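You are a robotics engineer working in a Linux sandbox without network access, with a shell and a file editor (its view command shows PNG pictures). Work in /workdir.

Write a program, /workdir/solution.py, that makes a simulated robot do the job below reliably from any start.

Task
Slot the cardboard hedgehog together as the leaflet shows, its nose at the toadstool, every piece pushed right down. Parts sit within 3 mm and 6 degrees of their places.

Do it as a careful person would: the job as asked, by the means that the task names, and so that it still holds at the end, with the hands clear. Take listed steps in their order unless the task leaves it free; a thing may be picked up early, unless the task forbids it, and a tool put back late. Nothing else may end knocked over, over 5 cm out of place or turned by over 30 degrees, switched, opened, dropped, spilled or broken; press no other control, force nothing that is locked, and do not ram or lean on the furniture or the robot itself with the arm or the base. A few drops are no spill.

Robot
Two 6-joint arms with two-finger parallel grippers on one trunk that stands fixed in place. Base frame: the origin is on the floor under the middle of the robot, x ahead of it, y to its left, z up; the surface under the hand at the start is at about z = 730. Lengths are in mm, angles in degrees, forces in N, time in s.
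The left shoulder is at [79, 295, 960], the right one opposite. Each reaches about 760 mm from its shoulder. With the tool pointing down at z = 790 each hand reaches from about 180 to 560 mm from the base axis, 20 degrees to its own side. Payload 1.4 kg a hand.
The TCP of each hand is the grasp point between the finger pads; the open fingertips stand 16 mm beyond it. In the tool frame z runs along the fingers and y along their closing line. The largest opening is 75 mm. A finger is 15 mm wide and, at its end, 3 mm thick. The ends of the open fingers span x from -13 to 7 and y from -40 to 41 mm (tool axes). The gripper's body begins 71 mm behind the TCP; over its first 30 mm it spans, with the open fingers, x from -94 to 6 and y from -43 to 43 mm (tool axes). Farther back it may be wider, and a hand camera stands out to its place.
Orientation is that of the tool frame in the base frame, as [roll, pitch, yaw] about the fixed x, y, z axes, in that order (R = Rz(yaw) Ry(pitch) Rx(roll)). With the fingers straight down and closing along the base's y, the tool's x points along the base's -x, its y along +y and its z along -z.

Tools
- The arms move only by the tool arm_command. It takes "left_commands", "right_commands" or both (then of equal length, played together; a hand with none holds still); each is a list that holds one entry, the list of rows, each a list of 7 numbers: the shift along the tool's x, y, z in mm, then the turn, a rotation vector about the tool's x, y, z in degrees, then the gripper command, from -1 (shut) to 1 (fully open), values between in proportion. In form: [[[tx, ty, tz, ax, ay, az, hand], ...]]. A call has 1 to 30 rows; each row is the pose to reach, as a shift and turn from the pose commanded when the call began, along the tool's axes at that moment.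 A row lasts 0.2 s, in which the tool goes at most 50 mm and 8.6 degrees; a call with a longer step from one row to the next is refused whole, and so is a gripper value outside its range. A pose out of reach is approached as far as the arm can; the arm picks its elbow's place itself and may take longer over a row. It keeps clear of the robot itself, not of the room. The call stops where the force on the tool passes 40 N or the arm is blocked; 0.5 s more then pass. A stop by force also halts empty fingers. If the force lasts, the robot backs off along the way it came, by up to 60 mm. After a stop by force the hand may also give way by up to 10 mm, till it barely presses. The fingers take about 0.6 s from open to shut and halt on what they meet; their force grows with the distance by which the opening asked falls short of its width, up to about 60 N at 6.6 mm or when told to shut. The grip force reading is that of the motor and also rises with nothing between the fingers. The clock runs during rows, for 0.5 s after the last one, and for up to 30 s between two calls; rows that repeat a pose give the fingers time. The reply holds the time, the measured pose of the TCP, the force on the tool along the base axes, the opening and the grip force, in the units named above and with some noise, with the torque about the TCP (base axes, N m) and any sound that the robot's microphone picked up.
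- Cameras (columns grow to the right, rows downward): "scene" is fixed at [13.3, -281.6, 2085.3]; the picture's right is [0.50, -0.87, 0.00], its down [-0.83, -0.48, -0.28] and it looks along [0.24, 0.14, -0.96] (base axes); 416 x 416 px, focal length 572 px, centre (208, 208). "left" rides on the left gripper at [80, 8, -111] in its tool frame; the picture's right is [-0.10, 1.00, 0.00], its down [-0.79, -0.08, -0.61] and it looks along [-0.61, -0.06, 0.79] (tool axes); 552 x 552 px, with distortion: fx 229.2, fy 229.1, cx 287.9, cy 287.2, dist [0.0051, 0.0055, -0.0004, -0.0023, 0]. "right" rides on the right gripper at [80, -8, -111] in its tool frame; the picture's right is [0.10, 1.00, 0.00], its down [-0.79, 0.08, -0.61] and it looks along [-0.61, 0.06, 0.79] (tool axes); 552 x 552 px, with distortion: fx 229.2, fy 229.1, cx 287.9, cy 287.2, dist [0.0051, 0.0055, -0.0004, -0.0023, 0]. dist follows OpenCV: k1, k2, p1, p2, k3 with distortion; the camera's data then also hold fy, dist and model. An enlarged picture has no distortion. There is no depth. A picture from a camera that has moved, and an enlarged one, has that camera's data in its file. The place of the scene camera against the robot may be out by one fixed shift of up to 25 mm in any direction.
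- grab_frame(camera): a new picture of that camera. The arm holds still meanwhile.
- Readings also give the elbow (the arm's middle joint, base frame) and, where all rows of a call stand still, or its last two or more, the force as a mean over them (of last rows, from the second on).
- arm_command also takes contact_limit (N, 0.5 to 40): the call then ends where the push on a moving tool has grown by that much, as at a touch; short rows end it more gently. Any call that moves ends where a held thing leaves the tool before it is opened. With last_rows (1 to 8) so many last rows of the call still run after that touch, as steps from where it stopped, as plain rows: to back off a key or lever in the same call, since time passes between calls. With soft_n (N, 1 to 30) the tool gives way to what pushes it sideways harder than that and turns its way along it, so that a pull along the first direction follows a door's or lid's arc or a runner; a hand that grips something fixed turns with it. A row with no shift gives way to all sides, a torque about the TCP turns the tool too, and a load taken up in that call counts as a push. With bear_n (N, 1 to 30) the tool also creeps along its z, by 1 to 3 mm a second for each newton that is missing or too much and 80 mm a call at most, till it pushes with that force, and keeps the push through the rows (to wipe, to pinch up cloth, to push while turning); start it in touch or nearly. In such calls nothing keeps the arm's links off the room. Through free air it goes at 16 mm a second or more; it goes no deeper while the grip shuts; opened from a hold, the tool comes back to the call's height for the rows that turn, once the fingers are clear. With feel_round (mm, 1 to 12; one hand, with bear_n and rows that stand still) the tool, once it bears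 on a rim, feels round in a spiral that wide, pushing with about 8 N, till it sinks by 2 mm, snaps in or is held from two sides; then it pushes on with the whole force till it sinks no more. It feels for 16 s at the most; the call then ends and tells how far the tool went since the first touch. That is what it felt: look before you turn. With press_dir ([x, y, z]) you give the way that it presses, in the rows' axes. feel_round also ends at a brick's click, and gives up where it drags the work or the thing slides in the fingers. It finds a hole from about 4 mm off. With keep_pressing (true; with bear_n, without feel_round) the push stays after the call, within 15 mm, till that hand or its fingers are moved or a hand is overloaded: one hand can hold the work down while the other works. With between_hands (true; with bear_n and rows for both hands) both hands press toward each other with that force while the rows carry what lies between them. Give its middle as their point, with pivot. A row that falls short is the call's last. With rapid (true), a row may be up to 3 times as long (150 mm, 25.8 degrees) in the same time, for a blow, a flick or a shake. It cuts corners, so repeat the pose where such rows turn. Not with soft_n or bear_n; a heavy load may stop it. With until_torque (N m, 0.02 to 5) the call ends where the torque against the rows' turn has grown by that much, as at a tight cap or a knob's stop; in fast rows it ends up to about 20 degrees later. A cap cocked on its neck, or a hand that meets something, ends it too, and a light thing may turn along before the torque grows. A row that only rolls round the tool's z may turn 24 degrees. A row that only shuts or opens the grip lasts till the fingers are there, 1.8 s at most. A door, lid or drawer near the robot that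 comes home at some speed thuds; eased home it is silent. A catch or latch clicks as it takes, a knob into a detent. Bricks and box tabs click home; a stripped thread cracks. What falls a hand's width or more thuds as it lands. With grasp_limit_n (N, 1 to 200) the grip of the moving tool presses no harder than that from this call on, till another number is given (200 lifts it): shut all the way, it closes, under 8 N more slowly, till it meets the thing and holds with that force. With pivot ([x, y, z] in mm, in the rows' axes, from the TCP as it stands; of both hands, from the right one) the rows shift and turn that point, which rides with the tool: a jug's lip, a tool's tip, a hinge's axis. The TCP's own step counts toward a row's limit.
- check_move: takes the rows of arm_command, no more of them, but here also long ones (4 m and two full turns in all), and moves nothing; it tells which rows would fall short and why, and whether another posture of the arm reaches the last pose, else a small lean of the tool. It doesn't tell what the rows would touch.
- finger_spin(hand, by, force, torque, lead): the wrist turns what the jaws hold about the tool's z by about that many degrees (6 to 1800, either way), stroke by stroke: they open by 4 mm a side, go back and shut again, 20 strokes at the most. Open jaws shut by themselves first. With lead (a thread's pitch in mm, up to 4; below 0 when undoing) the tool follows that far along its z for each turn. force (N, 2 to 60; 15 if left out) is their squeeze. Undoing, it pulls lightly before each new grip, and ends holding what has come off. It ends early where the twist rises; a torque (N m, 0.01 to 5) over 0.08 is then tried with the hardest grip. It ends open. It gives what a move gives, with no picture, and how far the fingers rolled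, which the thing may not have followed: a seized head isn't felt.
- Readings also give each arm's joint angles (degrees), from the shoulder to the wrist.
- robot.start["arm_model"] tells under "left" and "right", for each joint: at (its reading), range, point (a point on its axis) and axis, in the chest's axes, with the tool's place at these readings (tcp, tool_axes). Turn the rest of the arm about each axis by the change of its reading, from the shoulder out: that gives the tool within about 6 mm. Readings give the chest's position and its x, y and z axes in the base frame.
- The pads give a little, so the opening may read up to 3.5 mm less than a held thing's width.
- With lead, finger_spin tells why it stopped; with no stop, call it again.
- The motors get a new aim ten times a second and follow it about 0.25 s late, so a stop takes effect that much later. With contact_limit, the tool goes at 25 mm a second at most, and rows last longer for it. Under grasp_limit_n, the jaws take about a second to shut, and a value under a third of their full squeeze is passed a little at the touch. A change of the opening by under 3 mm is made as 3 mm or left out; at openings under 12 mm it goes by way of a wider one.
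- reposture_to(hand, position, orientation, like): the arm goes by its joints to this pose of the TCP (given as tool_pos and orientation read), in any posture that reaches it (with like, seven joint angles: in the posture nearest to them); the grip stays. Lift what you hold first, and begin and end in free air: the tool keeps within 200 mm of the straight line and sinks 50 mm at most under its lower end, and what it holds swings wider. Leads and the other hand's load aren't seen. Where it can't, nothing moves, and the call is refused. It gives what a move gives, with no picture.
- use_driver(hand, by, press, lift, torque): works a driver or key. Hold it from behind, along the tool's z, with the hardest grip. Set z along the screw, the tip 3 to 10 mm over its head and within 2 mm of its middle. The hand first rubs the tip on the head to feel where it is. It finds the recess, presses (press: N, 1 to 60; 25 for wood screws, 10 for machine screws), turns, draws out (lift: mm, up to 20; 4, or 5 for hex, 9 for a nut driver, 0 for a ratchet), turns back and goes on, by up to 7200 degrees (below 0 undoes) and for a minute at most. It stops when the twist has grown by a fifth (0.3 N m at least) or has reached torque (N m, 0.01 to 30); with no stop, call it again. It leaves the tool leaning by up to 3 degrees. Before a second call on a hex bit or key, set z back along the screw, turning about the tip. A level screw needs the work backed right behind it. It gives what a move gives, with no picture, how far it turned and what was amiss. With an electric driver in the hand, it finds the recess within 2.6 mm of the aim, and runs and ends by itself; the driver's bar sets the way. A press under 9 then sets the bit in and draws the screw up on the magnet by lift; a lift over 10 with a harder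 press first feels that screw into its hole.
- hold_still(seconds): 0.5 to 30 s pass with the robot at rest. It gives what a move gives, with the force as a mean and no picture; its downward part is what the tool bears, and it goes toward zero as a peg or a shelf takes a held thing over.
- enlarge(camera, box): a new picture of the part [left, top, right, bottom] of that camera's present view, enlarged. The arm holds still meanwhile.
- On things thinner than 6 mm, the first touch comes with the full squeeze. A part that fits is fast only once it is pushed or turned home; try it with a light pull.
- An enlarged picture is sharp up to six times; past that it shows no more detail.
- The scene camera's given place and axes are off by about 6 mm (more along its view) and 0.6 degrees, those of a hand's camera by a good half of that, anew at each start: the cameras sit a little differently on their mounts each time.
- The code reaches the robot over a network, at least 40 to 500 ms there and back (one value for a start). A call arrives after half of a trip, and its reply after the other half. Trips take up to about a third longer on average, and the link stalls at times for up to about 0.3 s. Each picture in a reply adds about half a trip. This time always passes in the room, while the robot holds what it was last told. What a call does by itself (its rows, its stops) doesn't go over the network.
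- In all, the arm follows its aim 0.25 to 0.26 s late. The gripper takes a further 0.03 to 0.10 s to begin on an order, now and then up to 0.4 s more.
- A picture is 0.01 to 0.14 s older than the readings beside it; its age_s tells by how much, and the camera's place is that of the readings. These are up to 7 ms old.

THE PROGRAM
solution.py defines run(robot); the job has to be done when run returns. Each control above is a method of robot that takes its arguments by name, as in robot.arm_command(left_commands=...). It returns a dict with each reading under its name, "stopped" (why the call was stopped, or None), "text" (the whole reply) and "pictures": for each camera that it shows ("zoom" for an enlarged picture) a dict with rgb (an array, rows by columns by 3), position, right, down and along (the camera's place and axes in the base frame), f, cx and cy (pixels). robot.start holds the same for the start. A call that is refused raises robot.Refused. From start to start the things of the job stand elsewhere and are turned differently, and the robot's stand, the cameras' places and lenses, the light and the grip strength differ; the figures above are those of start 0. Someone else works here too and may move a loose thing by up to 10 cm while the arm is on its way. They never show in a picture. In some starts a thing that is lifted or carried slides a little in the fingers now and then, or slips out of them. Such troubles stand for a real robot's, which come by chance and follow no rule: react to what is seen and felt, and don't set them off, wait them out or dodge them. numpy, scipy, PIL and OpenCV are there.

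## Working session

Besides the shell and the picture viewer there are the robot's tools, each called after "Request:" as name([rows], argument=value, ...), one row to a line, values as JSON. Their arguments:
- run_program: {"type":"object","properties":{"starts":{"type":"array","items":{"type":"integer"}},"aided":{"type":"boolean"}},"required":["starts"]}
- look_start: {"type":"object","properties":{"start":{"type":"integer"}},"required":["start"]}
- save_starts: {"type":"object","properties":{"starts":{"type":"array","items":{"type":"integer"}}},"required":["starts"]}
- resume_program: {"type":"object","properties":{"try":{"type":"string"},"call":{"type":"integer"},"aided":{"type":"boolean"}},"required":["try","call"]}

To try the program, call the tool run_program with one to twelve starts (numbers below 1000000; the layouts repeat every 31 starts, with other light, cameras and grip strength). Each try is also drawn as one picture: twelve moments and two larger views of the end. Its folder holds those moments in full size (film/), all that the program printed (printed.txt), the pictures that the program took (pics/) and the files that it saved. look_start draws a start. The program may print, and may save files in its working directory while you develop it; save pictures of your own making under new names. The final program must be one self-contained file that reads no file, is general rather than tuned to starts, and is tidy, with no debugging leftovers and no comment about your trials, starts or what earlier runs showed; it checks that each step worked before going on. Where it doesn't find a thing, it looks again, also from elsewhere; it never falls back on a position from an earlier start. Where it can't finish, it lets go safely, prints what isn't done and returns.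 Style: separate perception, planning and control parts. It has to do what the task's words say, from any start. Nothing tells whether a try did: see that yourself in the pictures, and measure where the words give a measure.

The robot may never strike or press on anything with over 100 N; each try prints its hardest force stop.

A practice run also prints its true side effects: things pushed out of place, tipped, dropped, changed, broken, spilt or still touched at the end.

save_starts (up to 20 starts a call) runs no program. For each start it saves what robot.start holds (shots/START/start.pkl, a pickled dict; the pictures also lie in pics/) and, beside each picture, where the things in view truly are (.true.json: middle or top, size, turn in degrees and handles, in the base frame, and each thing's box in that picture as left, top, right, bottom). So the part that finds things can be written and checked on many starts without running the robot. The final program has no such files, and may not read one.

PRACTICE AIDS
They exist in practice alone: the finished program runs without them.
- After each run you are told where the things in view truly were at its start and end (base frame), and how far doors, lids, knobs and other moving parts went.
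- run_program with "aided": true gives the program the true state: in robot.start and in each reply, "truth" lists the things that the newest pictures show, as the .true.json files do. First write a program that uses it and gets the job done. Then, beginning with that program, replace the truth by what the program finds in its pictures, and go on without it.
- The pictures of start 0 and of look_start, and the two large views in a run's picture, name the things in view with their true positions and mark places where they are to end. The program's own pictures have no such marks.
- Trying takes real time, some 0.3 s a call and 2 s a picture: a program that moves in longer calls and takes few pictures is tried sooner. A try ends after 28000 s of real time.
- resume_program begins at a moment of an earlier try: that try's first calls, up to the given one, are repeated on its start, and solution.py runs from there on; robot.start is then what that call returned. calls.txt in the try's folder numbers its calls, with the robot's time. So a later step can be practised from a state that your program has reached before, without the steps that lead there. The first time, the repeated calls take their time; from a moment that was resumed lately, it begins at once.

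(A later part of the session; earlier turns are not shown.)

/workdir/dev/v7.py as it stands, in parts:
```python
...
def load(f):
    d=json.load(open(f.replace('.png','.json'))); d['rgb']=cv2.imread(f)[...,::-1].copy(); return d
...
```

```bash
cd /workdir; for s in 639127; do echo == $s; grep -n "^survey\|^fingers\|^search" runs/038_start$s/log.txt | cut -c1-300 | head -6; awk '/===== flank/{f=1} f' runs/038_start$s/log.txt | head -130 | cut -c1-190; done
```

```text
== 639127
4:search left 20 40 ((288), (0), (1.0), (1.0)) [22.9 96.7  4.4  0.1  2.6  1.7] [35. 35. 55. 77. 95. 19.]
8:search right 20 40 ((281), (0), (0.9699248120300752), (1.0)) [15.3  7.9  4.8  2.4 -1.5 -2.1] [24. 22. 75. 71. 96. 26.]
33:survey 10 16 [('apple', [-139, -310, 180]), ('leg arch', [26, -310, -180]), ('brown rib', [-139, -265, -180]), ('yellow rib', [-139, -220, 0]), ('orange rib', [26, -220, -180]), ('red rib', [-139, -175, 0]), ('nose', [26, -175, 180]), ('flank', [-124, 0, 90]), ('flank', [-180, 0, 90]), ('brown ri
37:fingers [ 7.18 -2.05  3.52 -0.01  0.23  0.04] 0.9593023255813954
42:fingers [-4.86 -5.8   5.7  -0.06 -0.59 -0.4 ] 0.9302325581395349
352:survey 10 14 [('apple', [-139, -310, 180]), ('brown rib', [-139, -265, -180]), ('yellow rib', [-139, -220, 0]), ('orange rib', [26, -220, -180]), ('red rib', [-139, -175, -180]), ('nose', [26, -175, 179]), ('flank', [-124, 0, 90]), ('flank', [-179, 0, 90]), ('brown rib', [-139, 175, 180]), ('ora
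===== flank right 22.2 [-1.  0. 21.] [ 0.17  0.   -0.98]
     J l 10 [ 24.   23.6  73.2  60.5  52.2 -61.2] [-0.2  0.1 -0.  -0.1 -0.1  0.1] [-1.  0. -1.]
post left [  1. 160. 258.] [-0.   -0.68 -0.73] [ 24.  24.  73.  61.  52. -61.]
left look [ 0.1 -0.8  1.3  0.3  0.2 -0. ] doubt 7.2 0.8 193 83 1.0 0.65 [-10.    0.5  -0. ]
     J r 23 [ 47.8  10.9 127.   36.6  84.3 -42.6] [ 0.1 -0.1 -0.1  0.2 -0.4 -0.2] [1. 0. 0.]
right look [ 1.  -0.3  1.  -0.5 -0.3 -0.1] doubt 10.0 3.7 107 240 1.0 0.76 [-10.2   0.5   0. ]
measure flank [ 0.1 -0.  -0.  -0.2 -0.  -0.2] [0.58] []
     J r 5 [ 47.9  16.  130.7  27.7  83.7 -42.4] [ 0.   0.4 -0.  -0.2 -0.3  0.2] [-1. -0.  0.]
right look [-0.  -0.1 -0.1  0.  -0.1 -0. ] doubt 3.6 0.4 94 193 1.0 0.81 [-10.2   0.6   0.1]
     J r 4 [ 47.6  17.9 130.9  26.2  83.4 -42.3] [ 0.   0.1  0.2 -0.6 -0.1  0.1] [-0.  0.  0.]
     J r 8 [ 47.7  18.  131.2  25.5  83.6 -42.4] [-0.   0.   0.   0.1 -0.2  0.2] [-1. -0.  0.]
right look [-0.  -0.3  0.2  0.  -0.   0.1] doubt 3.2 0.4 88 165 1.0 0.75 [-10.2   0.7   0.1]
took [-1.  -0.3 -0.9  0.   0.  -0.1] 4.2 [-1.0, -0.2, 0.0]
     J r 9 [ 47.6  12.4 128.4  33.7  83.6 -42.4] [-0.1 -0.2 -0.2  0.2 -0.2  0.1] [-1.  0. -1.]
     J r 12 [ 29.3  39.1  77.   61.1  82.  -61.3] [-0.2  0.3 -0.5  0.4 -0.4 -0.2] [-3. -1.  0.]
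left look [-0.2  0.6 -0.  -0.1 -0.1  0.1] doubt 3.0 0.6 191 276 1.0 0.88 [-10.    0.4  -0. ]
right look [-0.7  1.  -0.7 -0.   0.1 -0.1] doubt 5.7 1.7 136 257 1.0 0.61 [-10.    0.4  -0. ]
  at [ 1.3  0.8 38.9 -0.1  0.2  0.1] [-2.8, -0.7, 0.1]
measure flank [-5.3 -0.3  2.3 -0.2  3.6  0.3] [0.46 0.61] []
     J r 6 [ 28.1  38.6  80.7  56.4  78.6 -61.9] [-0.3 -0.  -0.1 -0.  -0.4 -0.2] [1. 1. 0.]
  glided [ 0.  0. 28.] [ 0.3  0.2 28.7 -0.1  0.1  0.1] [1.1, 0.6, 0.1]
right look [ 0.3 -0.2  0.1 -0.1  0.1  0.1] doubt 3.4 0.5 137 220 1.0 0.58 [-10.    0.4  -0. ]
  at [-0.   0.2 28.7 -0.1  0.2  0.2] [1.1, 0.6, 0.1]
     J r 4 [ 27.9  39.3  81.3  55.1  78.2 -61.6] [-0.1  0.2  0.2 -0.2 -0.2 -0. ] [-0.  0.  1.]
  glided [ 0.  0. 21.] [ 0.1 -0.5 21.3  0.1 -0.1 -0.2] [-0.5, 0.1, 0.8]
     J r 4 [ 28.1  39.3  82.1  54.3  79.  -61.7] [ 0.1  0.5  0.3 -0.7 -0.6 -0.3] [2. 1. 4.]
  glided [ 0.   0.  14.7] [-1.9 -0.5 17.7 -0.3  0.6 -0.1] [2.1, 0.6, 4.3]
     J r 15 [ 28.   39.5  81.8  54.5  78.8 -61.7] [-0.2  0.2  0.8 -1.  -0.9 -0.3] [-0.  1.  2.]
  steered [-1.8 -0.7 17.7 -0.1  0.5 -0.1] [-0.1, 1.2, 1.7]
RETRY
     J r 7 [ 27.9  38.6  79.3  58.3  78.8 -61.9] [-0.1 -0.5 -0.1 -0.  -0.3 -0.1] [ 0. -0. -0.]
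left look [ 0.1  0.2  0.  -0.   0.   0. ] doubt 3.0 0.3 191 274 1.0 0.89 [-10.    0.4  -0.1]
right look [ 0.1 -0.9  0.   0.  -0.1 -0.2] doubt 3.1 1.1 142 227 1.0 0.57 [-10.    0.4  -0. ]
  at [-3.4 -1.  35.   0.2  0.5 -0.2] [0.3, -0.2, -0.3]
measure flank [ 0.5 -0.1  0.7 -0.  -0.3 -0.1] [0.46 0.59] []
     J r 4 [ 28.1  38.7  80.5  56.4  78.3 -61.8] [ 0.4  0.4  0.2 -0.2 -0.1 -0.1] [ 1. -0.  0.]
  glided [ 0.  0. 28.] [ 0.6 -1.3 29.7 -0.2 -0.5 -0.2] [0.8, -0.5, 0.0]
     J r 2 [ 28.2  38.7  80.8  56.3  78.5 -62. ] [ 0.3  0.4 -0.1  0.1  0.1  0. ] [ 0. -0.  1.]
  glided [ 0.  0. 28.] [-0.   0.1 28.3 -0.1 -0.1  0.1] [0.5, -0.4, 1.3]
right look [-0.4  0.5 -0.   0.1  0.   0.1] doubt 3.1 1.0 133 221 1.0 0.59 [-10.    0.4  -0. ]
  at [ 0.6  0.7 28.4 -0.1 -0.2  0.2] [0.5, -0.4, 1.3]
     J r 4 [ 28.2  39.3  81.5  55.1  78.8 -62. ] [ 0.1  0.5 -0.1 -0.1 -0.1  0.4] [4. 2. 0.]
  glided [ 0.  0. 21.] [-0.5 -0.2 21.5 -0.2  0.1  0.1] [4.0, 2.2, 0.2]
     J r 4 [ 28.2  39.5  81.7  54.6  78.8 -61.7] [ 0.1  0.7  0.4 -0.7 -0.4  0.1] [1. 0. 3.]
  glided [ 0.   0.  14.7] [-0.2 -0.5 18.8 -0.2  0.1 -0.1] [0.9, 0.5, 2.9]
     J r 15 [ 28.4  39.8  81.4  54.9  79.5 -61.6] [-0.3  0.3  0.7 -0.8 -1.1 -0.3] [1. 1. 3.]
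  steered [-1.3 -0.3 17.9 -0.2  0.8 -0.1] [1.3, 1.2, 3.1]
RETRY
     J r 7 [ 28.4  38.7  79.7  57.9  79.5 -61.6] [-0.1 -0.1 -0.8  0.7 -0.3 -0.1] [-1.  0.  0.]
left look [ 0.1  0.1 -0.1 -0.   0.   0. ] doubt 3.0 0.2 191 273 1.0 0.88 [-10.    0.4  -0. ]
right look [ 0.2 -0.3 -0.  -0.  -0.  -0.1] doubt 3.1 0.7 136 236 1.0 0.62 [-10.    0.4  -0. ]
  at [-2.1  0.3 33.1 -0.1  0.9 -0.1] [-0.7, 0.0, 0.3]
measure flank [-0.1 -0.1  0.2 -0.1  0.4  0. ] [0.54 0.61] []
     J r 4 [ 28.3  39.1  80.6  56.   78.2 -61.7] [-0.2  0.4 -0.4  0.4 -0.3 -0.1] [ 1. -1.  0.]
  glided [ 2.5  0.  28. ] [ 2.9 -0.1 26.7 -0.1 -0.1  0. ] [0.8, -0.8, 0.5]
right look [-0.  -0.3 -0.  -0.   0.  -0. ] doubt 3.1 0.5 133 221 1.0 0.58 [-10.    0.4  -0. ]
  at [ 2.5 -0.1 26.6 -0.1 -0.1 -0. ] [0.8, -0.8, 0.5]
     J r 3 [ 28.4  39.4  81.1  55.1  78.3 -61.6] [-0.1  0.5 -0.2  0.1 -0.3 -0.1] [-1. -1.  1.]
  glided [ 2.5  0.  21. ] [ 2.6 -0.5 22.3 -0.2 -0.1 -0. ] [-1.1, -0.8, 0.8]
     J r 4 [ 28.3  39.7  81.4  54.7  78.6 -61.7] [-0.1  0.8  0.3 -0.6 -0.6 -0.1] [ 1. -0.  2.]
  glided [ 2.5  0.  14.7] [ 1.4 -1.2 19.3 -0.3  0.2 -0.1] [0.8, -0.3, 2.5]
     J r 15 [ 28.4  39.7  81.3  54.8  78.9 -61.6] [-0.2  0.5  0.4 -0.5 -1.1 -0.2] [2. 1. 3.]
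  steered [ 0.4 -0.9 18.8 -0.3  0.6 -0.1] [1.5, 1.4, 2.8]
RETRY
     J r 6 [ 28.4  39.   78.9  58.4  79.  -61.6] [-0.1 -0.3 -0.1  0.2 -0.4 -0.2] [1. 0. 0.]
left look [ 0.1  0.1 -0.  -0.  -0.   0. ] doubt 3.0 0.2 192 274 1.0 0.88 [-10.    0.4  -0.1]
right look [ 0.2  0.3 -0.2  0.   0.1  0.1] doubt 3.1 0.5 140 227 1.0 0.53 [-10.    0.4  -0. ]
  at [ 0.2 -0.4 34.5  0.1  0.8  0. ] [1.4, 0.5, 0.0]
measure flank [ 0.1 -0.1 -0.2 -0.2 -0.2  0. ] [0.52 0.55] []
     J r 4 [ 28.   39.   80.3  57.   78.5 -62. ] [-0.3 -0.3  0.5 -0.4 -0.6 -0.3] [ 0. -1.  1.]
  glided [-2.5  0.  28. ] [-1.4 -0.  28.5 -0.   0.2  0. ] [0.3, -0.6, 0.9]
     J r 2 [ 27.7  38.9  80.6  56.6  78.1 -62.2] [-0.1 -0.3  0.3 -0.2 -0.2 -0.1] [1. 1. 0.]
  glided [-2.5  0.  28. ] [-2.3 -0.4 27.2  0.1 -0.2 -0. ] [1.3, 1.3, 0.2]
right look [-0.3  0.4  0.3 -0.  -0.1  0.1] doubt 3.1 0.3 131 230 1.0 0.6 [-10.    0.4  -0. ]
  at [-1.9 -0.2 27.4  0.  -0.1  0. ] [1.3, 1.3, 0.2]
     J r 4 [ 27.6  39.2  81.8  55.1  78.3 -62.3] [-0.1  0.3 -0.1  0.1 -0.   0.1] [-3. -1.  0.]
  glided [-2.5  0.  21. ] [-3.1  0.1 20.5 -0.1 -0.   0.1] [-3.1, -0.6, 0.1]
     J r 3 [ 27.7  39.4  82.   54.8  78.5 -62.3] [ 0.1  0.6  0.4 -0.7 -0.2  0.3] [0. 0. 2.]
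  glided [-2.5  0.  14.7] [-3.4 -0.3 18.7 -0.2  0.2  0.1] [0.1, 0.2, 2.2]
     J r 15 [ 27.7  39.4  82.   54.6  78.7 -62. ] [-0.1  0.5  0.4 -0.4 -0.8 -0.2] [-1. -0.  2.]
  steered [-4.2 -0.8 18.2 -0.3  0.3 -0.3] [-0.8, -0.3, 1.9]
RETRY
     J r 6 [ 27.7  38.2  80.3  57.7  78.8 -62.1] [-0.2 -0.1 -0.8  0.7 -0.4  0. ] [ 0.  1. -0.]
left look [ 0.   0.1 -0.1 -0.   0.   0. ] doubt 3.0 0.1 190 275 1.0 0.88 [-10.    0.4  -0. ]
right look [ 0.  -0.4 -0.1  0.1  0.  -0.1] doubt 3.1 0.1 137 226 1.0 0.54 [-10.    0.4  -0. ]
  at [-5.  -0.1 34.2 -0.2  0.4 -0.3] [0.5, 1.0, -0.3]
measure flank [-0.2  0.1  0.3  0.1  0.2  0. ] [0.46 0.58] []
     J r 4 [ 28.1  38.9  80.5  56.4  78.3 -61.6] [ 0.2  0.4  0.  -0.  -0.4 -0.1] [-0.  1.  1.]
  glided [ 0.  0. 28.] [ 0.3 -0.2 28.4 -0.  -0.  -0.3] [-0.4, 0.6, 0.8]
right look [ 0.  -0.   0.2  0.  -0.   0.1] doubt 3.1 0.3 134 213 1.0 0.54 [-10.    0.4  -0. ]
  at [ 0.3 -0.1 28.6 -0.  -0.1 -0.3] [-0.4, 0.6, 0.8]
     J r 4 [ 28.   39.4  81.4  54.9  78.1 -61.9] [ 0.2  0.4 -0.   0.1 -0.2 -0.2] [-0. -0.  0.]
  glided [ 0.  0. 21.] [ 0.4 -0.5 21.1 -0.1 -0.2 -0. ] [-0.3, -0.4, 0.5]
     J r 4 [ 28.   39.5  81.8  54.7  78.7 -62. ] [ 0.2  0.8  0.4 -0.7 -0.4 -0. ] [0. 0. 3.]
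  glided [ 0.   0.  14.7] [-1.5 -0.6 19.2 -0.2  0.4  0.1] [0.3, 0.1, 3.3]
     J r 15 [ 28.1  40.   81.   55.2  78.7 -61.6] [-0.2  0.2  1.1 -1.1 -0.9 -0.4] [3. 2. 4.]
  steered [-0.8 -0.6 19.   0.1  0.5 -0.3] [2.7, 2.4, 3.6]
RETRY
     J r 6 [ 28.1  39.2  78.9  58.5  78.8 -61.6] [-0.1 -0.4 -0.4  0.3 -0.4 -0.1] [0. 0. 0.]
MISHAP the flank won't go in
     J r 3 [ 28.1  38.8  79.   58.7  78.8 -61.6] [-0.1 -0.  -0.9  0.9 -0.3 -0.1] [-0.  0. -1.]
     J l 25 [ -5.2   0.  104.9  60.   89.8  -0.2] [ 0.1 -0.3  0.2 -0.1  0.5  0.4] [ 1. -0. -0.]
     J r 15 [ 46.3  12.4 130.6  29.5  80.4 -43.2] [ 0.2  0.   0.2 -0.2  0.1 -0.1] [ 0. -1.  1.]
right look [ 0.8 -0.2  0.1  0.1 -0.1  0.1] doubt 5.2 1.1 102 220 1.0 0.73 [-10.2   1.4   0.1]
  at [ 0.4 -0.5 29.4  0.2 -0.1 -0.2] [0.3, -1.1, 0.7]
     J r 6 [ 42.9  18.7 124.7  35.3  75.  -46. ] [-0.2  0.9  0.2 -0.7 -0.6 -0.7] [1. 1. 3.]
  glided [ 0.   1.5 17. ] [ 0.3  0.5 21.8  7.7  0.1 -0.3] [0.9, 1.0, 3.1]
     J r 3 [ 42.8  18.7 124.8  35.2  75.  -46.1] [-0.2  1.2  0.5 -1.1 -0.7 -0.8] [0. 1. 6.]
  glided [ 0.   1.5 17. ] [ 0.   0.4 21.6  7.7  0.1 -0.3] [0.0, 0.7, 5.6]
     J r 3 [ 42.7  18.8 124.7  35.3  75.  -46.2] [-0.2  1.3  0.7 -1.4 -0.9 -0.8] [0. 1. 7.]
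  glided [ 0.   1.5 17. ] [-0.5 -0.1 21.4  7.7  0.2 -0.4] [0.2, 0.7, 6.6]
right look [-0.4  0.2  0.4 -0.1 -0.2 -0.1] doubt 3.6 0.9 95 209 1.0 0.73 [-10.1   1.3   0.1]
  at [-0.4 -0.3 21.5  7.4  0.3 -0.5] [0.2, 0.7, 6.6]
     J r 3 [ 42.6  18.9 124.6  35.4  74.7 -46.7] [-0.1  1.4  0.8 -1.5 -0.9 -0.6] [2. 1. 6.]
  glided [ 0.   1.5 17. ] [-0.4 -0.1 21.1  7.7  0.1 -0.1] [2.3, 1.0, 5.7]
     J r 3 [ 42.7  19.1 124.7  35.3  74.8 -46.7] [-0.   1.4  0.9 -1.6 -1.1 -0.5] [0. 0. 7.]
  glided [ 0.   1.5 17. ] [-0.5  0.5 20.1  7.7  0.3  0. ] [0.1, 0.4, 7.2]
     J r 3 [ 42.7  19.2 124.7  35.3  74.9 -46.6] [-0.3  1.4  1.  -1.8 -1.3 -0.5] [ 1. -0.  6.]
  glided [ 0.   1.5 17. ] [-0.8  0.5 19.6  7.7  0.4 -0. ] [0.8, -0.5, 6.4]
right look [ 0.5 -0.1  0.2 -0.   0.  -0.1] doubt 3.0 0.7 93 210 1.0 0.77 [-10.1   1.3   0.1]
  at [-0.9 -0.2 19.8  7.7  0.4 -0.1] [0.8, -0.5, 6.4]
     J r 3 [ 42.7  19.2 124.9  34.9  74.8 -46.7] [-0.1  1.4  1.  -1.6 -1.3 -0.4] [1. 1. 7.]
  glided [ 0.   1.5 17. ] [-0.6 -0.2 18.9  7.6  0.2 -0. ] [0.9, 1.0, 7.0]
     J r 2 [ 42.7  19.2 125.   34.8  74.8 -46.8] [-0.1  1.4  1.  -1.6 -1.4 -0.1] [1. 1. 6.]
  glided [ 0.   1.5 17. ] [-0.6 -0.1 18.6  7.6  0.2  0.1] [0.9, 1.1, 6.2]
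     J r 2 [ 42.9  19.3 125.   34.8  75.  -46.5] [-0.2  1.4  1.  -1.6 -1.7 -0.2] [ 0. -0.  7.]
  glided [ 0.   1.5 17. ] [-0.8  0.1 18.4  7.6  0.4 -0.1] [0.3, -0.4, 6.6]
right look [ 0.3 -0.3 -0.1  0.   0.1 -0. ] doubt 3.0 0.2 91 211 1.0 0.77 [-10.1   1.3   0.1]
  at [-1.1 -0.1 18.3  7.6  0.4 -0.1] [0.3, -0.4, 6.6]
     J r 2 [ 42.9  19.3 124.9  34.8  75.  -46.5] [-0.1  1.3  1.  -1.7 -1.7 -0.3] [1. 1. 7.]
```

```bash
cd /workdir; for s in 639127 954397 793305 673180 10106 809038; do echo == $s; grep "=====\|^fingers\|SITS\|MISHAP\|DETOUR" runs/038_start$s/log.txt | cut -c1-150; done
```

```text
== 639127
fingers [ 7.18 -2.05  3.52 -0.01  0.23  0.04] 0.9593023255813954
fingers [-4.86 -5.8   5.7  -0.06 -0.59 -0.4 ] 0.9302325581395349
===== leg arch left 21.5 [-3.  0. 39.] [-0.5   0.   -0.87]
SITS leg arch [-0.2  0.4 -0.1 -0.1 -0.   0. ] [0.97 0.85]
===== leg arch right 22.4 [-2.  0. 43.] [-0.17  0.   -0.98]
SITS leg arch [-0.1 -0.3  0.   0.  -0.  -0.1] [0.94 0.9 ]
===== flank right 22.2 [-1.  0. 21.] [ 0.17  0.   -0.98]
MISHAP the flank won't go in
===== flank right 22.3 [-1.  0. 21.] [ 0.17  0.   -0.98]
MISHAP the flank won't go in
===== flank right 22.3 [-1.  0. 21.] [ 0.17  0.   -0.98]
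MISHAP the flank won't go in
===== flank right 22.3 [-1.  0. 21.] [ 0.17  0.   -0.98]
MISHAP the flank isn't seen where it stood
== 954397
fingers [-4.24 -2.85 -4.05  0.51 -0.04  0.11] 0.877906976744186
fingers [-4.36 -4.82 -0.84  0.32 -0.11 -0.15] 0.9651162790697675
===== leg arch left 21.5 [-3.  0. 39.] [-0.5   0.   -0.87]
SITS leg arch [-0.2  0.1  0.1 -0.1  0.   0.1] [0.94 0.82]
===== leg arch right 22.4 [ 2.  0. 43.] [ 0.17  0.   -0.98]
SITS leg arch [ 0.2 -0.1  0.1  0.1  0.  -0. ] [0.87 0.9 ]
===== flank right 22.3 [-1.  0. 21.] [ 0.17  0.   -0.98]
MISHAP the flank won't go in
===== flank right 22.3 [-1.  0. 21.] [ 0.17  0.   -0.98]
MISHAP the flank won't go in
===== flank right 22.2 [-1.  0. 21.] [ 0.17  0.   -0.98]
MISHAP the flank won't go in
===== flank right 22.3 [-1.  0. 21.] [ 0.17  0.   -0.98]
MISHAP the flank won't go in
== 793305
fingers [-0.88 -3.3   0.69 -0.43  0.28 -0.11] 0.9709302325581395
fingers [-1.11 -2.65  7.43 -0.08 -0.04  0.29] 0.9883720930232558
===== leg arch left 21.5 [-3.  0. 39.] [-0.5   0.   -0.87]
SITS leg arch [-0.3  0.3  0.1 -0.1 -0.  -0. ] [0.86 0.78]
===== leg arch right 22.4 [-2.  0. 43.] [-0.17  0.   -0.98]
SITS leg arch [-0.1 -0.3  0.1 -0.  -0.   0.1] [0.95 0.69]
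===== flank right 22.3 [-1.  0. 21.] [ 0.17  0.   -0.98]
SITS flank [ 0.5 -0.1  0.5 -0.2 -0.3  0.2] [0.47 0.71]
===== flank right 22.3 [-1.  0. 21.] [ 0.17  0.   -0.98]
SITS flank [-0.  -0.1  0.4 -0.   0.2 -0.1] [0.6 0.7]
== 673180
fingers [ 1.67 -0.8   1.37  0.03  0.18  0.15] 0.9709302325581395
fingers [-0.07 -2.34  7.97 -0.03  0.23  0.42] 0.9825581395348837
===== leg arch left 21.5 [-3.  0. 39.] [-0.5   0.   -0.87]
SITS leg arch [-0.3  0.1  0.  -0.1 -0.  -0.1] [0.97 0.77]
===== leg arch right 22.4 [-2.  0. 43.] [-0.17  0.   -0.98]
SITS leg arch [-0.3 -0.4  0.  -0.  -0.   0. ] [0.91 0.74]
===== flank right 22.3 [-1.  0. 21.] [ 0.17  0.   -0.98]
SITS flank [-0.3 -0.2  0.4 -0.2 -0.2  0.1] [0.54 0.68]
===== flank right 22.3 [-1.  0. 21.] [ 0.17  0.   -0.98]
SITS flank [-0.4  0.1  0.3 -0.   0.   0.1] [0.65 0.69]
== 10106
fingers [-0.48 -3.77 -4.92  0.04  0.04  0.22] 0.9825581395348837
fingers [ 2.88 -1.73  5.11  0.21  0.07 -0.13] 0.9476744186046512
===== leg arch left 21.5 [-3.  0. 39.] [-0.5   0.   -0.87]
SITS leg arch [-0.3  0.3  0.1 -0.1 -0.   0. ] [0.88 0.75]
===== leg arch right 22.4 [-2.  0. 43.] [-0.17  0.   -0.98]
SITS leg arch [-0.3 -0.2  0.1 -0.   0.  -0.3] [0.78 0.71]
===== flank right 22.2 [-1.  0. 21.] [ 0.17  0.   -0.98]
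SITS flank [-0.6  0.   0.2  0.   0.1 -0. ] [0.67 0.72]
===== flank right 22.3 [-1.  0. 21.] [ 0.17  0.   -0.98]
SITS flank [-0.2  0.3  0.3 -0.   0.1  0.5] [0.64 0.68]
== 809038
fingers [-0.96 -2.8   2.58 -0.04 -0.   -0.01] 0.9709302325581395
fingers [ 1.56 -1.34  0.04  0.37  0.3  -0.21] 0.9767441860465116
===== leg arch left 21.5 [-3.  0. 39.] [-0.5   0.   -0.87]
SITS leg arch [-0.3  0.2  0.1 -0.1  0.  -0. ] [0.87 0.74]
===== leg arch right 22.4 [-2.  0. 43.] [-0.17  0.   -0.98]
SITS leg arch [ 0.2 -0.2  0.2 -0.  -0.  -0.2] [0.86 0.68]
===== flank right 22.2 [-1.  0. 21.] [ 0.17  0.   -0.98]
SITS flank [-0.4 -0.1  0.5 -0.2 -0.2  0.1] [0.52 0.67]
===== flank right 22.3 [-1.  0. 21.] [ 0.17  0.   -0.98]
SITS flank [ 0.1  0.1  0.6 -0.1  0.2 -0.1] [0.59 0.65]
```

```bash
cd /workdir; ls dev; for s in 639127 954397 793305 673180 10106 809038; do echo == $s; grep "measure flank\|=====\|took" runs/038_start$s/log.txt | cut -c1-150 | head -16; done; python3 - <<'E'
import pickle
o=pickle.load(open('runs/038_start639127/out.pkl','rb')); print([k for k in o if 'flank' in k][:20])
E
```

```text
G.pkl
_core.py
an.py
b2.py
b3.py
ba.py
ba1.py
bad.py
bad2.py
base0.py
bl.py
bl2.py
c1_geom.py
c2_kit.py
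c3_see.py
c4_plan.py
c5_arm.py
c6_build.py
c7_run.py
camlib.py
ck.py
d1.py
d2.py
d3.py
d3h.py
d4.py
d5.py
d6.py
d7.py
ed.py
f1.py
f2.py
f3.py
f4.py
f5.py
f6.py
f7.py
fitm.py
g1.py
g2.py
h.py
hv.py
id1.py
id2.py
kin.py
mk.sh
mont.py
old_arm.py
pl.py
pl2.py
pl3.py
pl4.py
reach.py
res.sh
s1.py
s2.py
show.py
st.py
strip.py
t1.py
t2.py
t3.py
t4.py
t5.py
t_shapes.py
util.py
v1.py
v2.py
v3.py
v4.py
v5.py
v6.py
v7.py
v8.py
w1.py
== 639127
===== leg arch left 21.5 [-3.  0. 39.] [-0.5   0.   -0.87]
took [ 0.8 -0.5 -0.8 -0.1  0.2 -0.2] 4.2 [-1.6, 0.1, 0.0]
===== leg arch right 22.4 [-2.  0. 43.] [-0.17  0.   -0.98]
took [ 0.3  0.4 -0.7  0.  -0.3  0. ] 4.0 [0.7, -0.3, 0.2]
===== flank right 22.2 [-1.  0. 21.] [ 0.17  0.   -0.98]
measure flank [ 0.1 -0.  -0.  -0.2 -0.  -0.2] [0.58] []
took [-1.  -0.3 -0.9  0.   0.  -0.1] 4.2 [-1.0, -0.2, 0.0]
measure flank [-5.3 -0.3  2.3 -0.2  3.6  0.3] [0.46 0.61] []
measure flank [ 0.5 -0.1  0.7 -0.  -0.3 -0.1] [0.46 0.59] []
measure flank [-0.1 -0.1  0.2 -0.1  0.4  0. ] [0.54 0.61] []
measure flank [ 0.1 -0.1 -0.2 -0.2 -0.2  0. ] [0.52 0.55] []
measure flank [-0.2  0.1  0.3  0.1  0.2  0. ] [0.46 0.58] []
===== flank right 22.3 [-1.  0. 21.] [ 0.17  0.   -0.98]
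measure flank [-1.  -0.8  0.3 -0.3 -0.2  0.1] [0.5] [([-0.3, 2.5, 0.1], [0.36])]
took [-1.   0.6 -1.2  0.   0.1 -0.1] 4.4 [-0.3, -0.5, 0.2]
measure flank [-0.1 -0.2  2.1  0.2  2.4  0.1] [0.38 0.49] []
== 954397
===== leg arch left 21.5 [-3.  0. 39.] [-0.5   0.   -0.87]
took [ 0.6  0.1 -1.9  0.2 -0.  -0.2] 4.2 [0.0, -0.8, 0.7]
===== leg arch right 22.4 [ 2.  0. 43.] [ 0.17  0.   -0.98]
took [-0.2  0.3 -0.3 -0.1  0.2  0.4] 3.9 [0.2, -0.3, 1.3]
===== flank right 22.3 [-1.  0. 21.] [ 0.17  0.   -0.98]
measure flank [ 0.1 -0.2 -0.1 -0.8  0.2 -0. ] [0.69] [([-1.2, -0.0, 0.6], [0.36])]
took [-0.2  0.1  0.7 -0.1  0.3  0.4] 4.2 [-0.6, 0.4, 1.8]
measure flank [-4.5 -0.2  2.6  0.   2.9  0.1] [0.5  0.75] []
measure flank [-0.8 -0.1  0.1 -0.1  0.4 -0. ] [0.55 0.74] []
measure flank [-0.1  0.  -0.  -0.   0.1  0. ] [0.5  0.74] []
measure flank [-0.3 -0.1  0.2  0.   0.2 -0. ] [0.56 0.75] []
measure flank [-0.2  0.   0.1 -0.   0.   0. ] [0.5  0.74] []
===== flank right 22.3 [-1.  0. 21.] [ 0.17  0.   -0.98]
measure flank [-0.1 -0.   0.2 -0.4  0.1 -0.1] [0.72] []
took [ 1.3  0.2 -0.6  0.  -0.2  0.2] 4.2 [-0.8, -0.5, 0.0]
measure flank [-3.6 -0.3  3.6 -0.1  3.1  0.2] [0.51 0.69] []
== 793305
===== leg arch left 21.5 [-3.  0. 39.] [-0.5   0.   -0.87]
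took [-2.  -0.5 -0.3 -0.   0.3  0.2] 4.2 [-0.9, -1.3, 1.5]
===== leg arch right 22.4 [-2.  0. 43.] [-0.17  0.   -0.98]
took [ 0.7  0.6 -2.6  0.2 -0.2 -0.1] 4.0 [2.3, 0.3, 1.1]
===== flank right 22.3 [-1.  0. 21.] [ 0.17  0.   -0.98]
measure flank [-0.2 -0.   0.1 -0.7  0.2 -0. ] [0.69] []
took [ 0.   0.4 -0.7  0.1  0.   0.2] 4.2 [-1.0, 0.3, 0.2]
measure flank [ 0.4 -0.   0.6 -0.2 -0.5 -0. ] [0.52 0.72] []
measure flank [-0.1 -0.5  0.5 -0.3  0.2  0.2] [0.47 0.71] [([-0.8, -0.5, 8.2], [0.32, 0.52])]
===== flank right 22.3 [-1.  0. 21.] [ 0.17  0.   -0.98]
measure flank [ 0.  -0.2 -0.  -0.5  0.  -0.1] [0.73] []
took [-0.1  0.4 -0.7 -0.1  0.1 -0.1] 4.2 [0.1, 0.1, 0.0]
measure flank [ 0.7  0.3  0.4  0.4 -0.  -0. ] [0.54 0.64] []
measure flank [-0.1  0.   0.4  0.2  0.  -0.1] [0.6 0.7] []
== 673180
===== leg arch left 21.5 [-3.  0. 39.] [-0.5   0.   -0.87]
took [ 1.  -0.4 -1.3 -0.1 -0.3  0.1] 4.2 [-1.9, 0.4, -0.1]
===== leg arch right 22.4 [-2.  0. 43.] [-0.17  0.   -0.98]
took [ 0.2 -0.5 -1.2  0.1 -0.2 -0.1] 3.9 [1.1, -0.6, 0.8]
===== flank right 22.3 [-1.  0. 21.] [ 0.17  0.   -0.98]
measure flank [ 0.1  0.   0.2 -0.4  0.1 -0.1] [0.62] []
took [ 0.   0.4 -0.1 -0.1 -0.2  0. ] 4.2 [-0.4, 0.9, 0.4]
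measure flank [ 0.3 -0.1  0.1 -0.4 -0.1  0.3] [0.52 0.72] []
measure flank [-0.2  0.3  0.4 -0.2  0.2  0.1] [0.54 0.68] [([-0.3, 0.6, 7.4], [0.46, 0.57])]
===== flank right 22.3 [-1.  0. 21.] [ 0.17  0.   -0.98]
measure flank [ 0.2 -0.2 -0.  -0.4 -0.  -0.1] [0.69] []
took [-0.6 -0.   0.2  0.   0.3 -0. ] 4.2 [0.9, -1.0, 0.2]
measure flank [ 0.   0.2  0.2  0.2  0.1 -0. ] [0.55 0.65] []
measure flank [0.1 0.4 0.3 0.  0.  0.1] [0.65 0.69] []
== 10106
===== leg arch left 21.5 [-3.  0. 39.] [-0.5   0.   -0.87]
took [ 1.4  0.1 -1.9 -0.1 -0.3 -0.2] 4.1 [0.1, -0.5, -0.6]
===== leg arch right 22.4 [-2.  0. 43.] [-0.17  0.   -0.98]
took [ 0.4 -0.  -1.2  0.  -0.3  0.1] 4.1 [-0.3, -1.4, 0.2]
===== flank right 22.2 [-1.  0. 21.] [ 0.17  0.   -0.98]
measure flank [-0.3  0.2 -0.1 -0.3  0.3  0. ] [0.55] []
took [-0.4 -0.1 -0.8  0.1  0.1  0.1] 4.1 [0.5, 0.3, -0.2]
measure flank [ 0.2  0.1 -0.1  0.  -0.4 -0. ] [0.69 0.75] []
measure flank [ 0.   0.6  0.2  0.1 -0.  -0. ] [0.67 0.72] []
===== flank right 22.3 [-1.  0. 21.] [ 0.17  0.   -0.98]
measure flank [-0.   0.  -0.1 -0.3  0.  -0.1] [0.74] []
took [ 0.5  0.2 -0.4 -0.  -0.1  0.2] 4.1 [0.9, 0.4, 0.6]
measure flank [ 0.4  0.1 -0.2 -0.  -0.2 -0. ] [0.59 0.7 ] []
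measure flank [0.3 0.2 0.3 0.1 0.  0.5] [0.64 0.68] []
== 809038
===== leg arch left 21.5 [-3.  0. 39.] [-0.5   0.   -0.87]
took [-0.2  0.1  0.5  0.3  0.1  0.1] 4.0 [-0.6, -0.5, 0.2]
===== leg arch right 22.4 [-2.  0. 43.] [-0.17  0.   -0.98]
took [-0.4 -0.7 -2.3  0.1 -0.2 -0.2] 4.2 [0.5, -1.5, 0.3]
===== flank right 22.2 [-1.  0. 21.] [ 0.17  0.   -0.98]
measure flank [ 0.3  0.   0.3 -0.4 -0.  -0. ] [0.74] []
took [ 0.5  0.1 -1.   0.1  0.  -0. ] 4.2 [0.6, -0.3, 0.8]
measure flank [ 0.2  0.  -0.3 -0.2 -0.3  0. ] [0.5  0.72] []
measure flank [-0.1  0.4  0.5 -0.2  0.2  0.1] [0.52 0.67] []
===== flank right 22.3 [-1.  0. 21.] [ 0.17  0.   -0.98]
measure flank [ 0.  -0.2  0.1 -0.4  0.1 -0.1] [0.76] []
took [-1.9 -0.  -0.1 -0.1  0.1 -0.3] 4.2 [0.5, 0.4, 0.6]
measure flank [ 0.1  0.1 -0.3  0.1 -0.2  0.1] [0.57 0.66] []
measure flank [ 0.1 -0.1  0.6  0.2  0.1 -0.1] [0.59 0.65] []
['020_flank', '021_flank', '022_flank', '023_flank', '024_flank', '025_flank', '026_flank', '027_flank', '028_flank', '029_flank', '030_flank', '041_flank', '042_flank', '043_flank', '044_flank', '045_flank', '046_flank', '047_flank', '048_flank', '049_flank']
```

```bash
cd /workdir; cat dev/show.py dev/_core.py | head -70; grep "measure flank" runs/038_start639127/log.txt | cut -c1-120; echo; grep "measure flank" runs/038_start954397/log.txt | cut -c1-120
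```

```text
import sys; sys.path.insert(0,'/workdir/dev')
from util import *
run=sys.argv[1] if os.path.isdir(sys.argv[1]) else lastrun(); out=pickle.load(open(run+'/out.pkl','rb')); ks=list(out); print(ks)
sel=[ks[int(a)] for a in sys.argv[2:]]
ims=[]
for k in sel:
    v=mkview(out[k]); n,T=v.extra[:2]; im=draw(v,SHAPES[n],T); cv2.putText(im,k,(5,20),0,.6,(255,255,255)); ims.append(im)
save('pics/m.png',tile(ims,3))
"""Slots the cardboard hedgehog together on its plinth, in the order of the leaflet.

Lengths are in mm, angles in degrees, forces in N. Poses are 4x4 matrices in the kit frame: its
origin lies on the mat under the middle of the plinth, y points to the nose and z up.
"""
from collections import namedtuple
from contextlib import suppress
from itertools import permutations

import cv2
import numpy as np
from scipy.ndimage import gaussian_filter1d
from scipy.optimize import linear_sum_assignment
from scipy.spatial.transform import Rotation

# ======================================================================================
# Geometry
# ======================================================================================


def turn(vector):
    """The rotation matrix of a rotation vector."""
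    return cv2.Rodrigues(np.radians(np.asarray(vector, float)))[0]


def turn_of(matrix):
    """The rotation vector of a rotation matrix, or of each in a stack."""
    return Rotation.from_matrix(matrix.reshape(-1, 3, 3)).as_rotvec(degrees=True).reshape(matrix.shape[:-1])


def pose(position=(0, 0, 0), rotation=(0, 0, 0)):
    """A pose from a position and a rotation vector or matrix."""
    rotation = np.asarray(rotation, float)
    result = np.eye(4)
    result[:3, :3] = turn(rotation) if rotation.ndim == 1 else rotation
    result[:3, 3] = position
    return result


def squared_up(matrix):
    """The rotation nearest to a matrix of rounded numbers."""
    u, _, v = np.linalg.svd(np.asarray(matrix, float))
    return u @ v


def inverse(a):
    return pose(-a[:3, :3].T @ a[:3, 3], a[:3, :3].T)


def carry(a, points):
    """Points taken from a pose's frame to the outer one; a stack of poses gives a stack of point sets."""
    shift = a[:3, 3] if a.ndim == 2 else a[..., None, :3, 3]
    return np.asarray(points, float) @ np.swapaxes(a[..., :3, :3], -1, -2) + shift


def nudged(a, step):
    """The pose shifted and turned about its own origin, along the outer frame's axes."""
    return pose(a[:3, 3] + step[:3], turn(step[3:]) @ a[:3, :3])


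def raised(a, height):
    return pose((0, 0, height)) @ a
measure flank [ 0.1 -0.  -0.  -0.2 -0.  -0.2] [0.58] []
measure flank [-5.3 -0.3  2.3 -0.2  3.6  0.3] [0.46 0.61] []
measure flank [ 0.5 -0.1  0.7 -0.  -0.3 -0.1] [0.46 0.59] []
measure flank [-0.1 -0.1  0.2 -0.1  0.4  0. ] [0.54 0.61] []
measure flank [ 0.1 -0.1 -0.2 -0.2 -0.2  0. ] [0.52 0.55] []
measure flank [-0.2  0.1  0.3  0.1  0.2  0. ] [0.46 0.58] []
measure flank [-1.  -0.8  0.3 -0.3 -0.2  0.1] [0.5] [([-0.3, 2.5, 0.1], [0.36])]
measure flank [-0.1 -0.2  2.1  0.2  2.4  0.1] [0.38 0.49] []
measure flank [-1.2 -0.4  0.7 -0.6  0.4  0.1] [0.5  0.54] []
measure flank [-1.1 -0.1  0.8  0.   0.2 -0. ] [0.53 0.56] []
measure flank [ 0.1  0.  -0.1 -0.1 -0.   0. ] [0.53 0.55] []
measure flank [ 0.2  0.  -0.1  0.1 -0.1 -0. ] [0.45 0.56] []
measure flank [-1.4 -0.1 -0.   0.8 -0.   0.3] [0.43] [([-0.1, 0.3, 0.3], [0.31]), ([-1.3, 3.0, 0.0], [0.36])]
measure flank [-6.2 -0.2  3.1 -0.1  5.4  0.2] [0.46 0.48] []
measure flank [-0.9 -0.5  1.3 -0.4 -1.4 -0.1] [0.45 0.49] []
measure flank [ 0.8  0.1 -0.2  0.1 -0.5 -0. ] [0.57 0.52] []
measure flank [-0.2  0.2  0.1  0.3  0.1 -0. ] [0.62 0.51] []
measure flank [-1.2 -0.3  0.2 -0.4  0.8  0.1] [0.52 0.51] []
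measure flank [0. 0. 0. 0. 0. 0.] [0.] [([0.0, 2.0, 0.0], [0.0]), ([-1.1, 0.3, -0.1], [0.07])]

measure flank [ 0.1 -0.2 -0.1 -0.8  0.2 -0. ] [0.69] [([-1.2, -0.0, 0.6], [0.36])]
measure flank [-4.5 -0.2  2.6  0.   2.9  0.1] [0.5  0.75] []
measure flank [-0.8 -0.1  0.1 -0.1  0.4 -0. ] [0.55 0.74] []
measure flank [-0.1  0.  -0.  -0.   0.1  0. ] [0.5  0.74] []
measure flank [-0.3 -0.1  0.2  0.   0.2 -0. ] [0.56 0.75] []
measure flank [-0.2  0.   0.1 -0.   0.   0. ] [0.5  0.74] []
measure flank [-0.1 -0.   0.2 -0.4  0.1 -0.1] [0.72] []
measure flank [-3.6 -0.3  3.6 -0.1  3.1  0.2] [0.51 0.69] []
measure flank [ 0.3  0.  -0.2  0.1 -0.3 -0. ] [0.52 0.73] []
measure flank [-1.6  0.  -0.8 -0.1  0.5  0. ] [0.52 0.77] []
measure flank [-0.1 -0.  -0.   0.   0.  -0. ] [0.54 0.79] []
measure flank [ 0.1 -0.   0.  -0.1 -0.1  0. ] [0.54 0.76] []
measure flank [-3.5 -0.6  0.5  0.1  0.6 -0.2] [0.61] [([0.0, 2.0, -0.0], [0.0])]
measure flank [-1.5 -0.1  0.9 -0.   1.7  0.3] [0.47 0.77] []
measure flank [-1.6 -0.2  0.6 -0.2  1.1 -0. ] [0.55 0.77] []
measure flank [-0.4  0.  -0.  -0.   0.2  0. ] [0.53 0.77] []
measure flank [ 0.4 -0.   0.5  0.  -0.1 -0. ] [0.55 0.72] []
measure flank [-0.5 -0.1 -0.3 -0.1  0.1  0. ] [0.51 0.73] []
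measure flank [ 0.5 -0.6  0.4 -0.2 -0.3  0.1] [0.61] []
measure flank [-2.4 -0.2  1.3 -0.2  3.8  0.2] [0.51 0.72] []
measure flank [-0.  -0.1  0.4 -0.  -0.  -0. ] [0.57 0.69] []
measure flank [ 0.5  0.   0.2  0.1 -0.2 -0. ] [0.52 0.63] []
measure flank [-0.2  0.1 -0.3  0.1  0.2 -0. ] [0.56 0.72] []
measure flank [-0.2 -0.1  0.2 -0.1  0.   0. ] [0.56 0.67] []
```

```bash
cd /workdir; cat dev/util.py | head -60; python3 dev/show.py runs/038_start639127 20 21 22 23 24 25 | cut -c1-100
```

```text
import glob, pickle, sys, os, json
import numpy as np, cv2
np.set_printoptions(suppress=True,linewidth=170)
src=''.join(open(f).read() for f in sorted(glob.glob('/workdir/dev/c[0-9]_*.py')))
open('/workdir/dev/_core.py','w').write(src)
sys.path.insert(0,'/workdir/dev')
from _core import *
def unplain(o):
    if isinstance(o,(tuple,list)):
        if len(o)==3 and isinstance(o[0],str) and o[0]=='slab': return Slab(o[1],o[2])
        return [unplain(v) for v in o]
    return o
def LOG(*a): pass
import _core; _core.LOG=LOG
def mkview(d):
    v=View(dict(rgb=d['rgb'],right=[1,0,0],down=[0,1,0],along=[0,0,1],position=[0,0,0],f=d['focal'][0],fy=d['focal'][1],cx=d['centre'][0]+.5,cy=d['centre'][1]+.5,dist=d['dist']))
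    v.pose=d['pose']; v.extra=unplain(d.get('extra')); return v
def save(path,im): cv2.imwrite(path,np.ascontiguousarray(np.clip(im,0,255).astype(np.uint8)[...,::-1]))
def rect(v,T,u0,u1,v0,v1,res,axes=(0,2),off=0,gain=1.5,du=10):
    a,b=np.meshgrid(u0+(np.arange(int((u1-u0)/res))+.5)*res,v1-(np.arange(int((v1-v0)/res))+.5)*res)
    X=np.full(a.shape+(3,),float(off)); X[...,axes[0]]=a; X[...,axes[1]]=b
    px,ok=v.project(carry(T,X)); px[~ok]=-10
    im=cv2.remap(v.rgb,px.astype(np.float32),None,cv2.INTER_CUBIC)
    im=np.ascontiguousarray((255*np.clip(im/255,0,1)**(1/gain)).astype(np.uint8))
    if du:
      for u in range(-400,400,du):
        x=int(round((u-u0)/res-.5))
        if 0<=x<im.shape[1]: im[::4,x]=(0,255,255); cv2.putText(im,str(u),(x+2,10),0,0.33,(255,255,255))
        y=int(round((v1-u)/res-.5))
        if 0<=y<im.shape[0]: im[y,::4]=(0,255,255); cv2.putText(im,str(u),(0,y-2),0,0.33,(255,255,255))
    return im
def tile(ims,cols):
    h=max(i.shape[0] for i in ims);w=max(i.shape[1] for i in ims)
    W=np.zeros((h*((len(ims)+cols-1)//cols),w*cols,3),np.uint8)
    for k,i in enumerate(ims): W[k//cols*h:k//cols*h+i.shape[0],k%cols*w:k%cols*w+i.shape[1]]=np.clip(i,0,255)
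    return W
def lastrun(k=1): return sorted(glob.glob('/workdir/runs/*/'))[-k]
def draw(v,slab,T,scale=1,gamma=.6,seen=None,r=None):
    im=cv2.resize((255*(v.rgb/255)**gamma).astype(np.uint8),None,fx=scale,fy=scale,interpolation=cv2.INTER_CUBIC)
    P=lambda q:tuple((((q+.5)*scale-.5)*16).round().astype(int))
    for (p,d),col in zip(piece_edges(slab,carry(inverse(T),v.pose[:3,3]),1.5),((0,255,255),(255,0,255))):
        for q in v.project(carry(T,p))[0]:
            if np.abs(q).max()<3000: cv2.circle(im,P(q),8,col,-1,cv2.LINE_AA,4)
    if seen:
        k=0
        for s in seen:
            rr=r[k:k+len(s[1])];k+=len(s[1])
            if s[0] is v:
                for q,e in zip(s[2],rr): cv2.circle(im,P(q),12,(255,255,0) if abs(e)<2 else (255,0,0),-1,cv2.LINE_AA,4)
    return im
['ov_000', 'ov_001', 'ov_002', 'ov_003', 'ov_004', 'ov_005', 'ov_006', 'ov_007', 'ov_008', 'ov_009',
```

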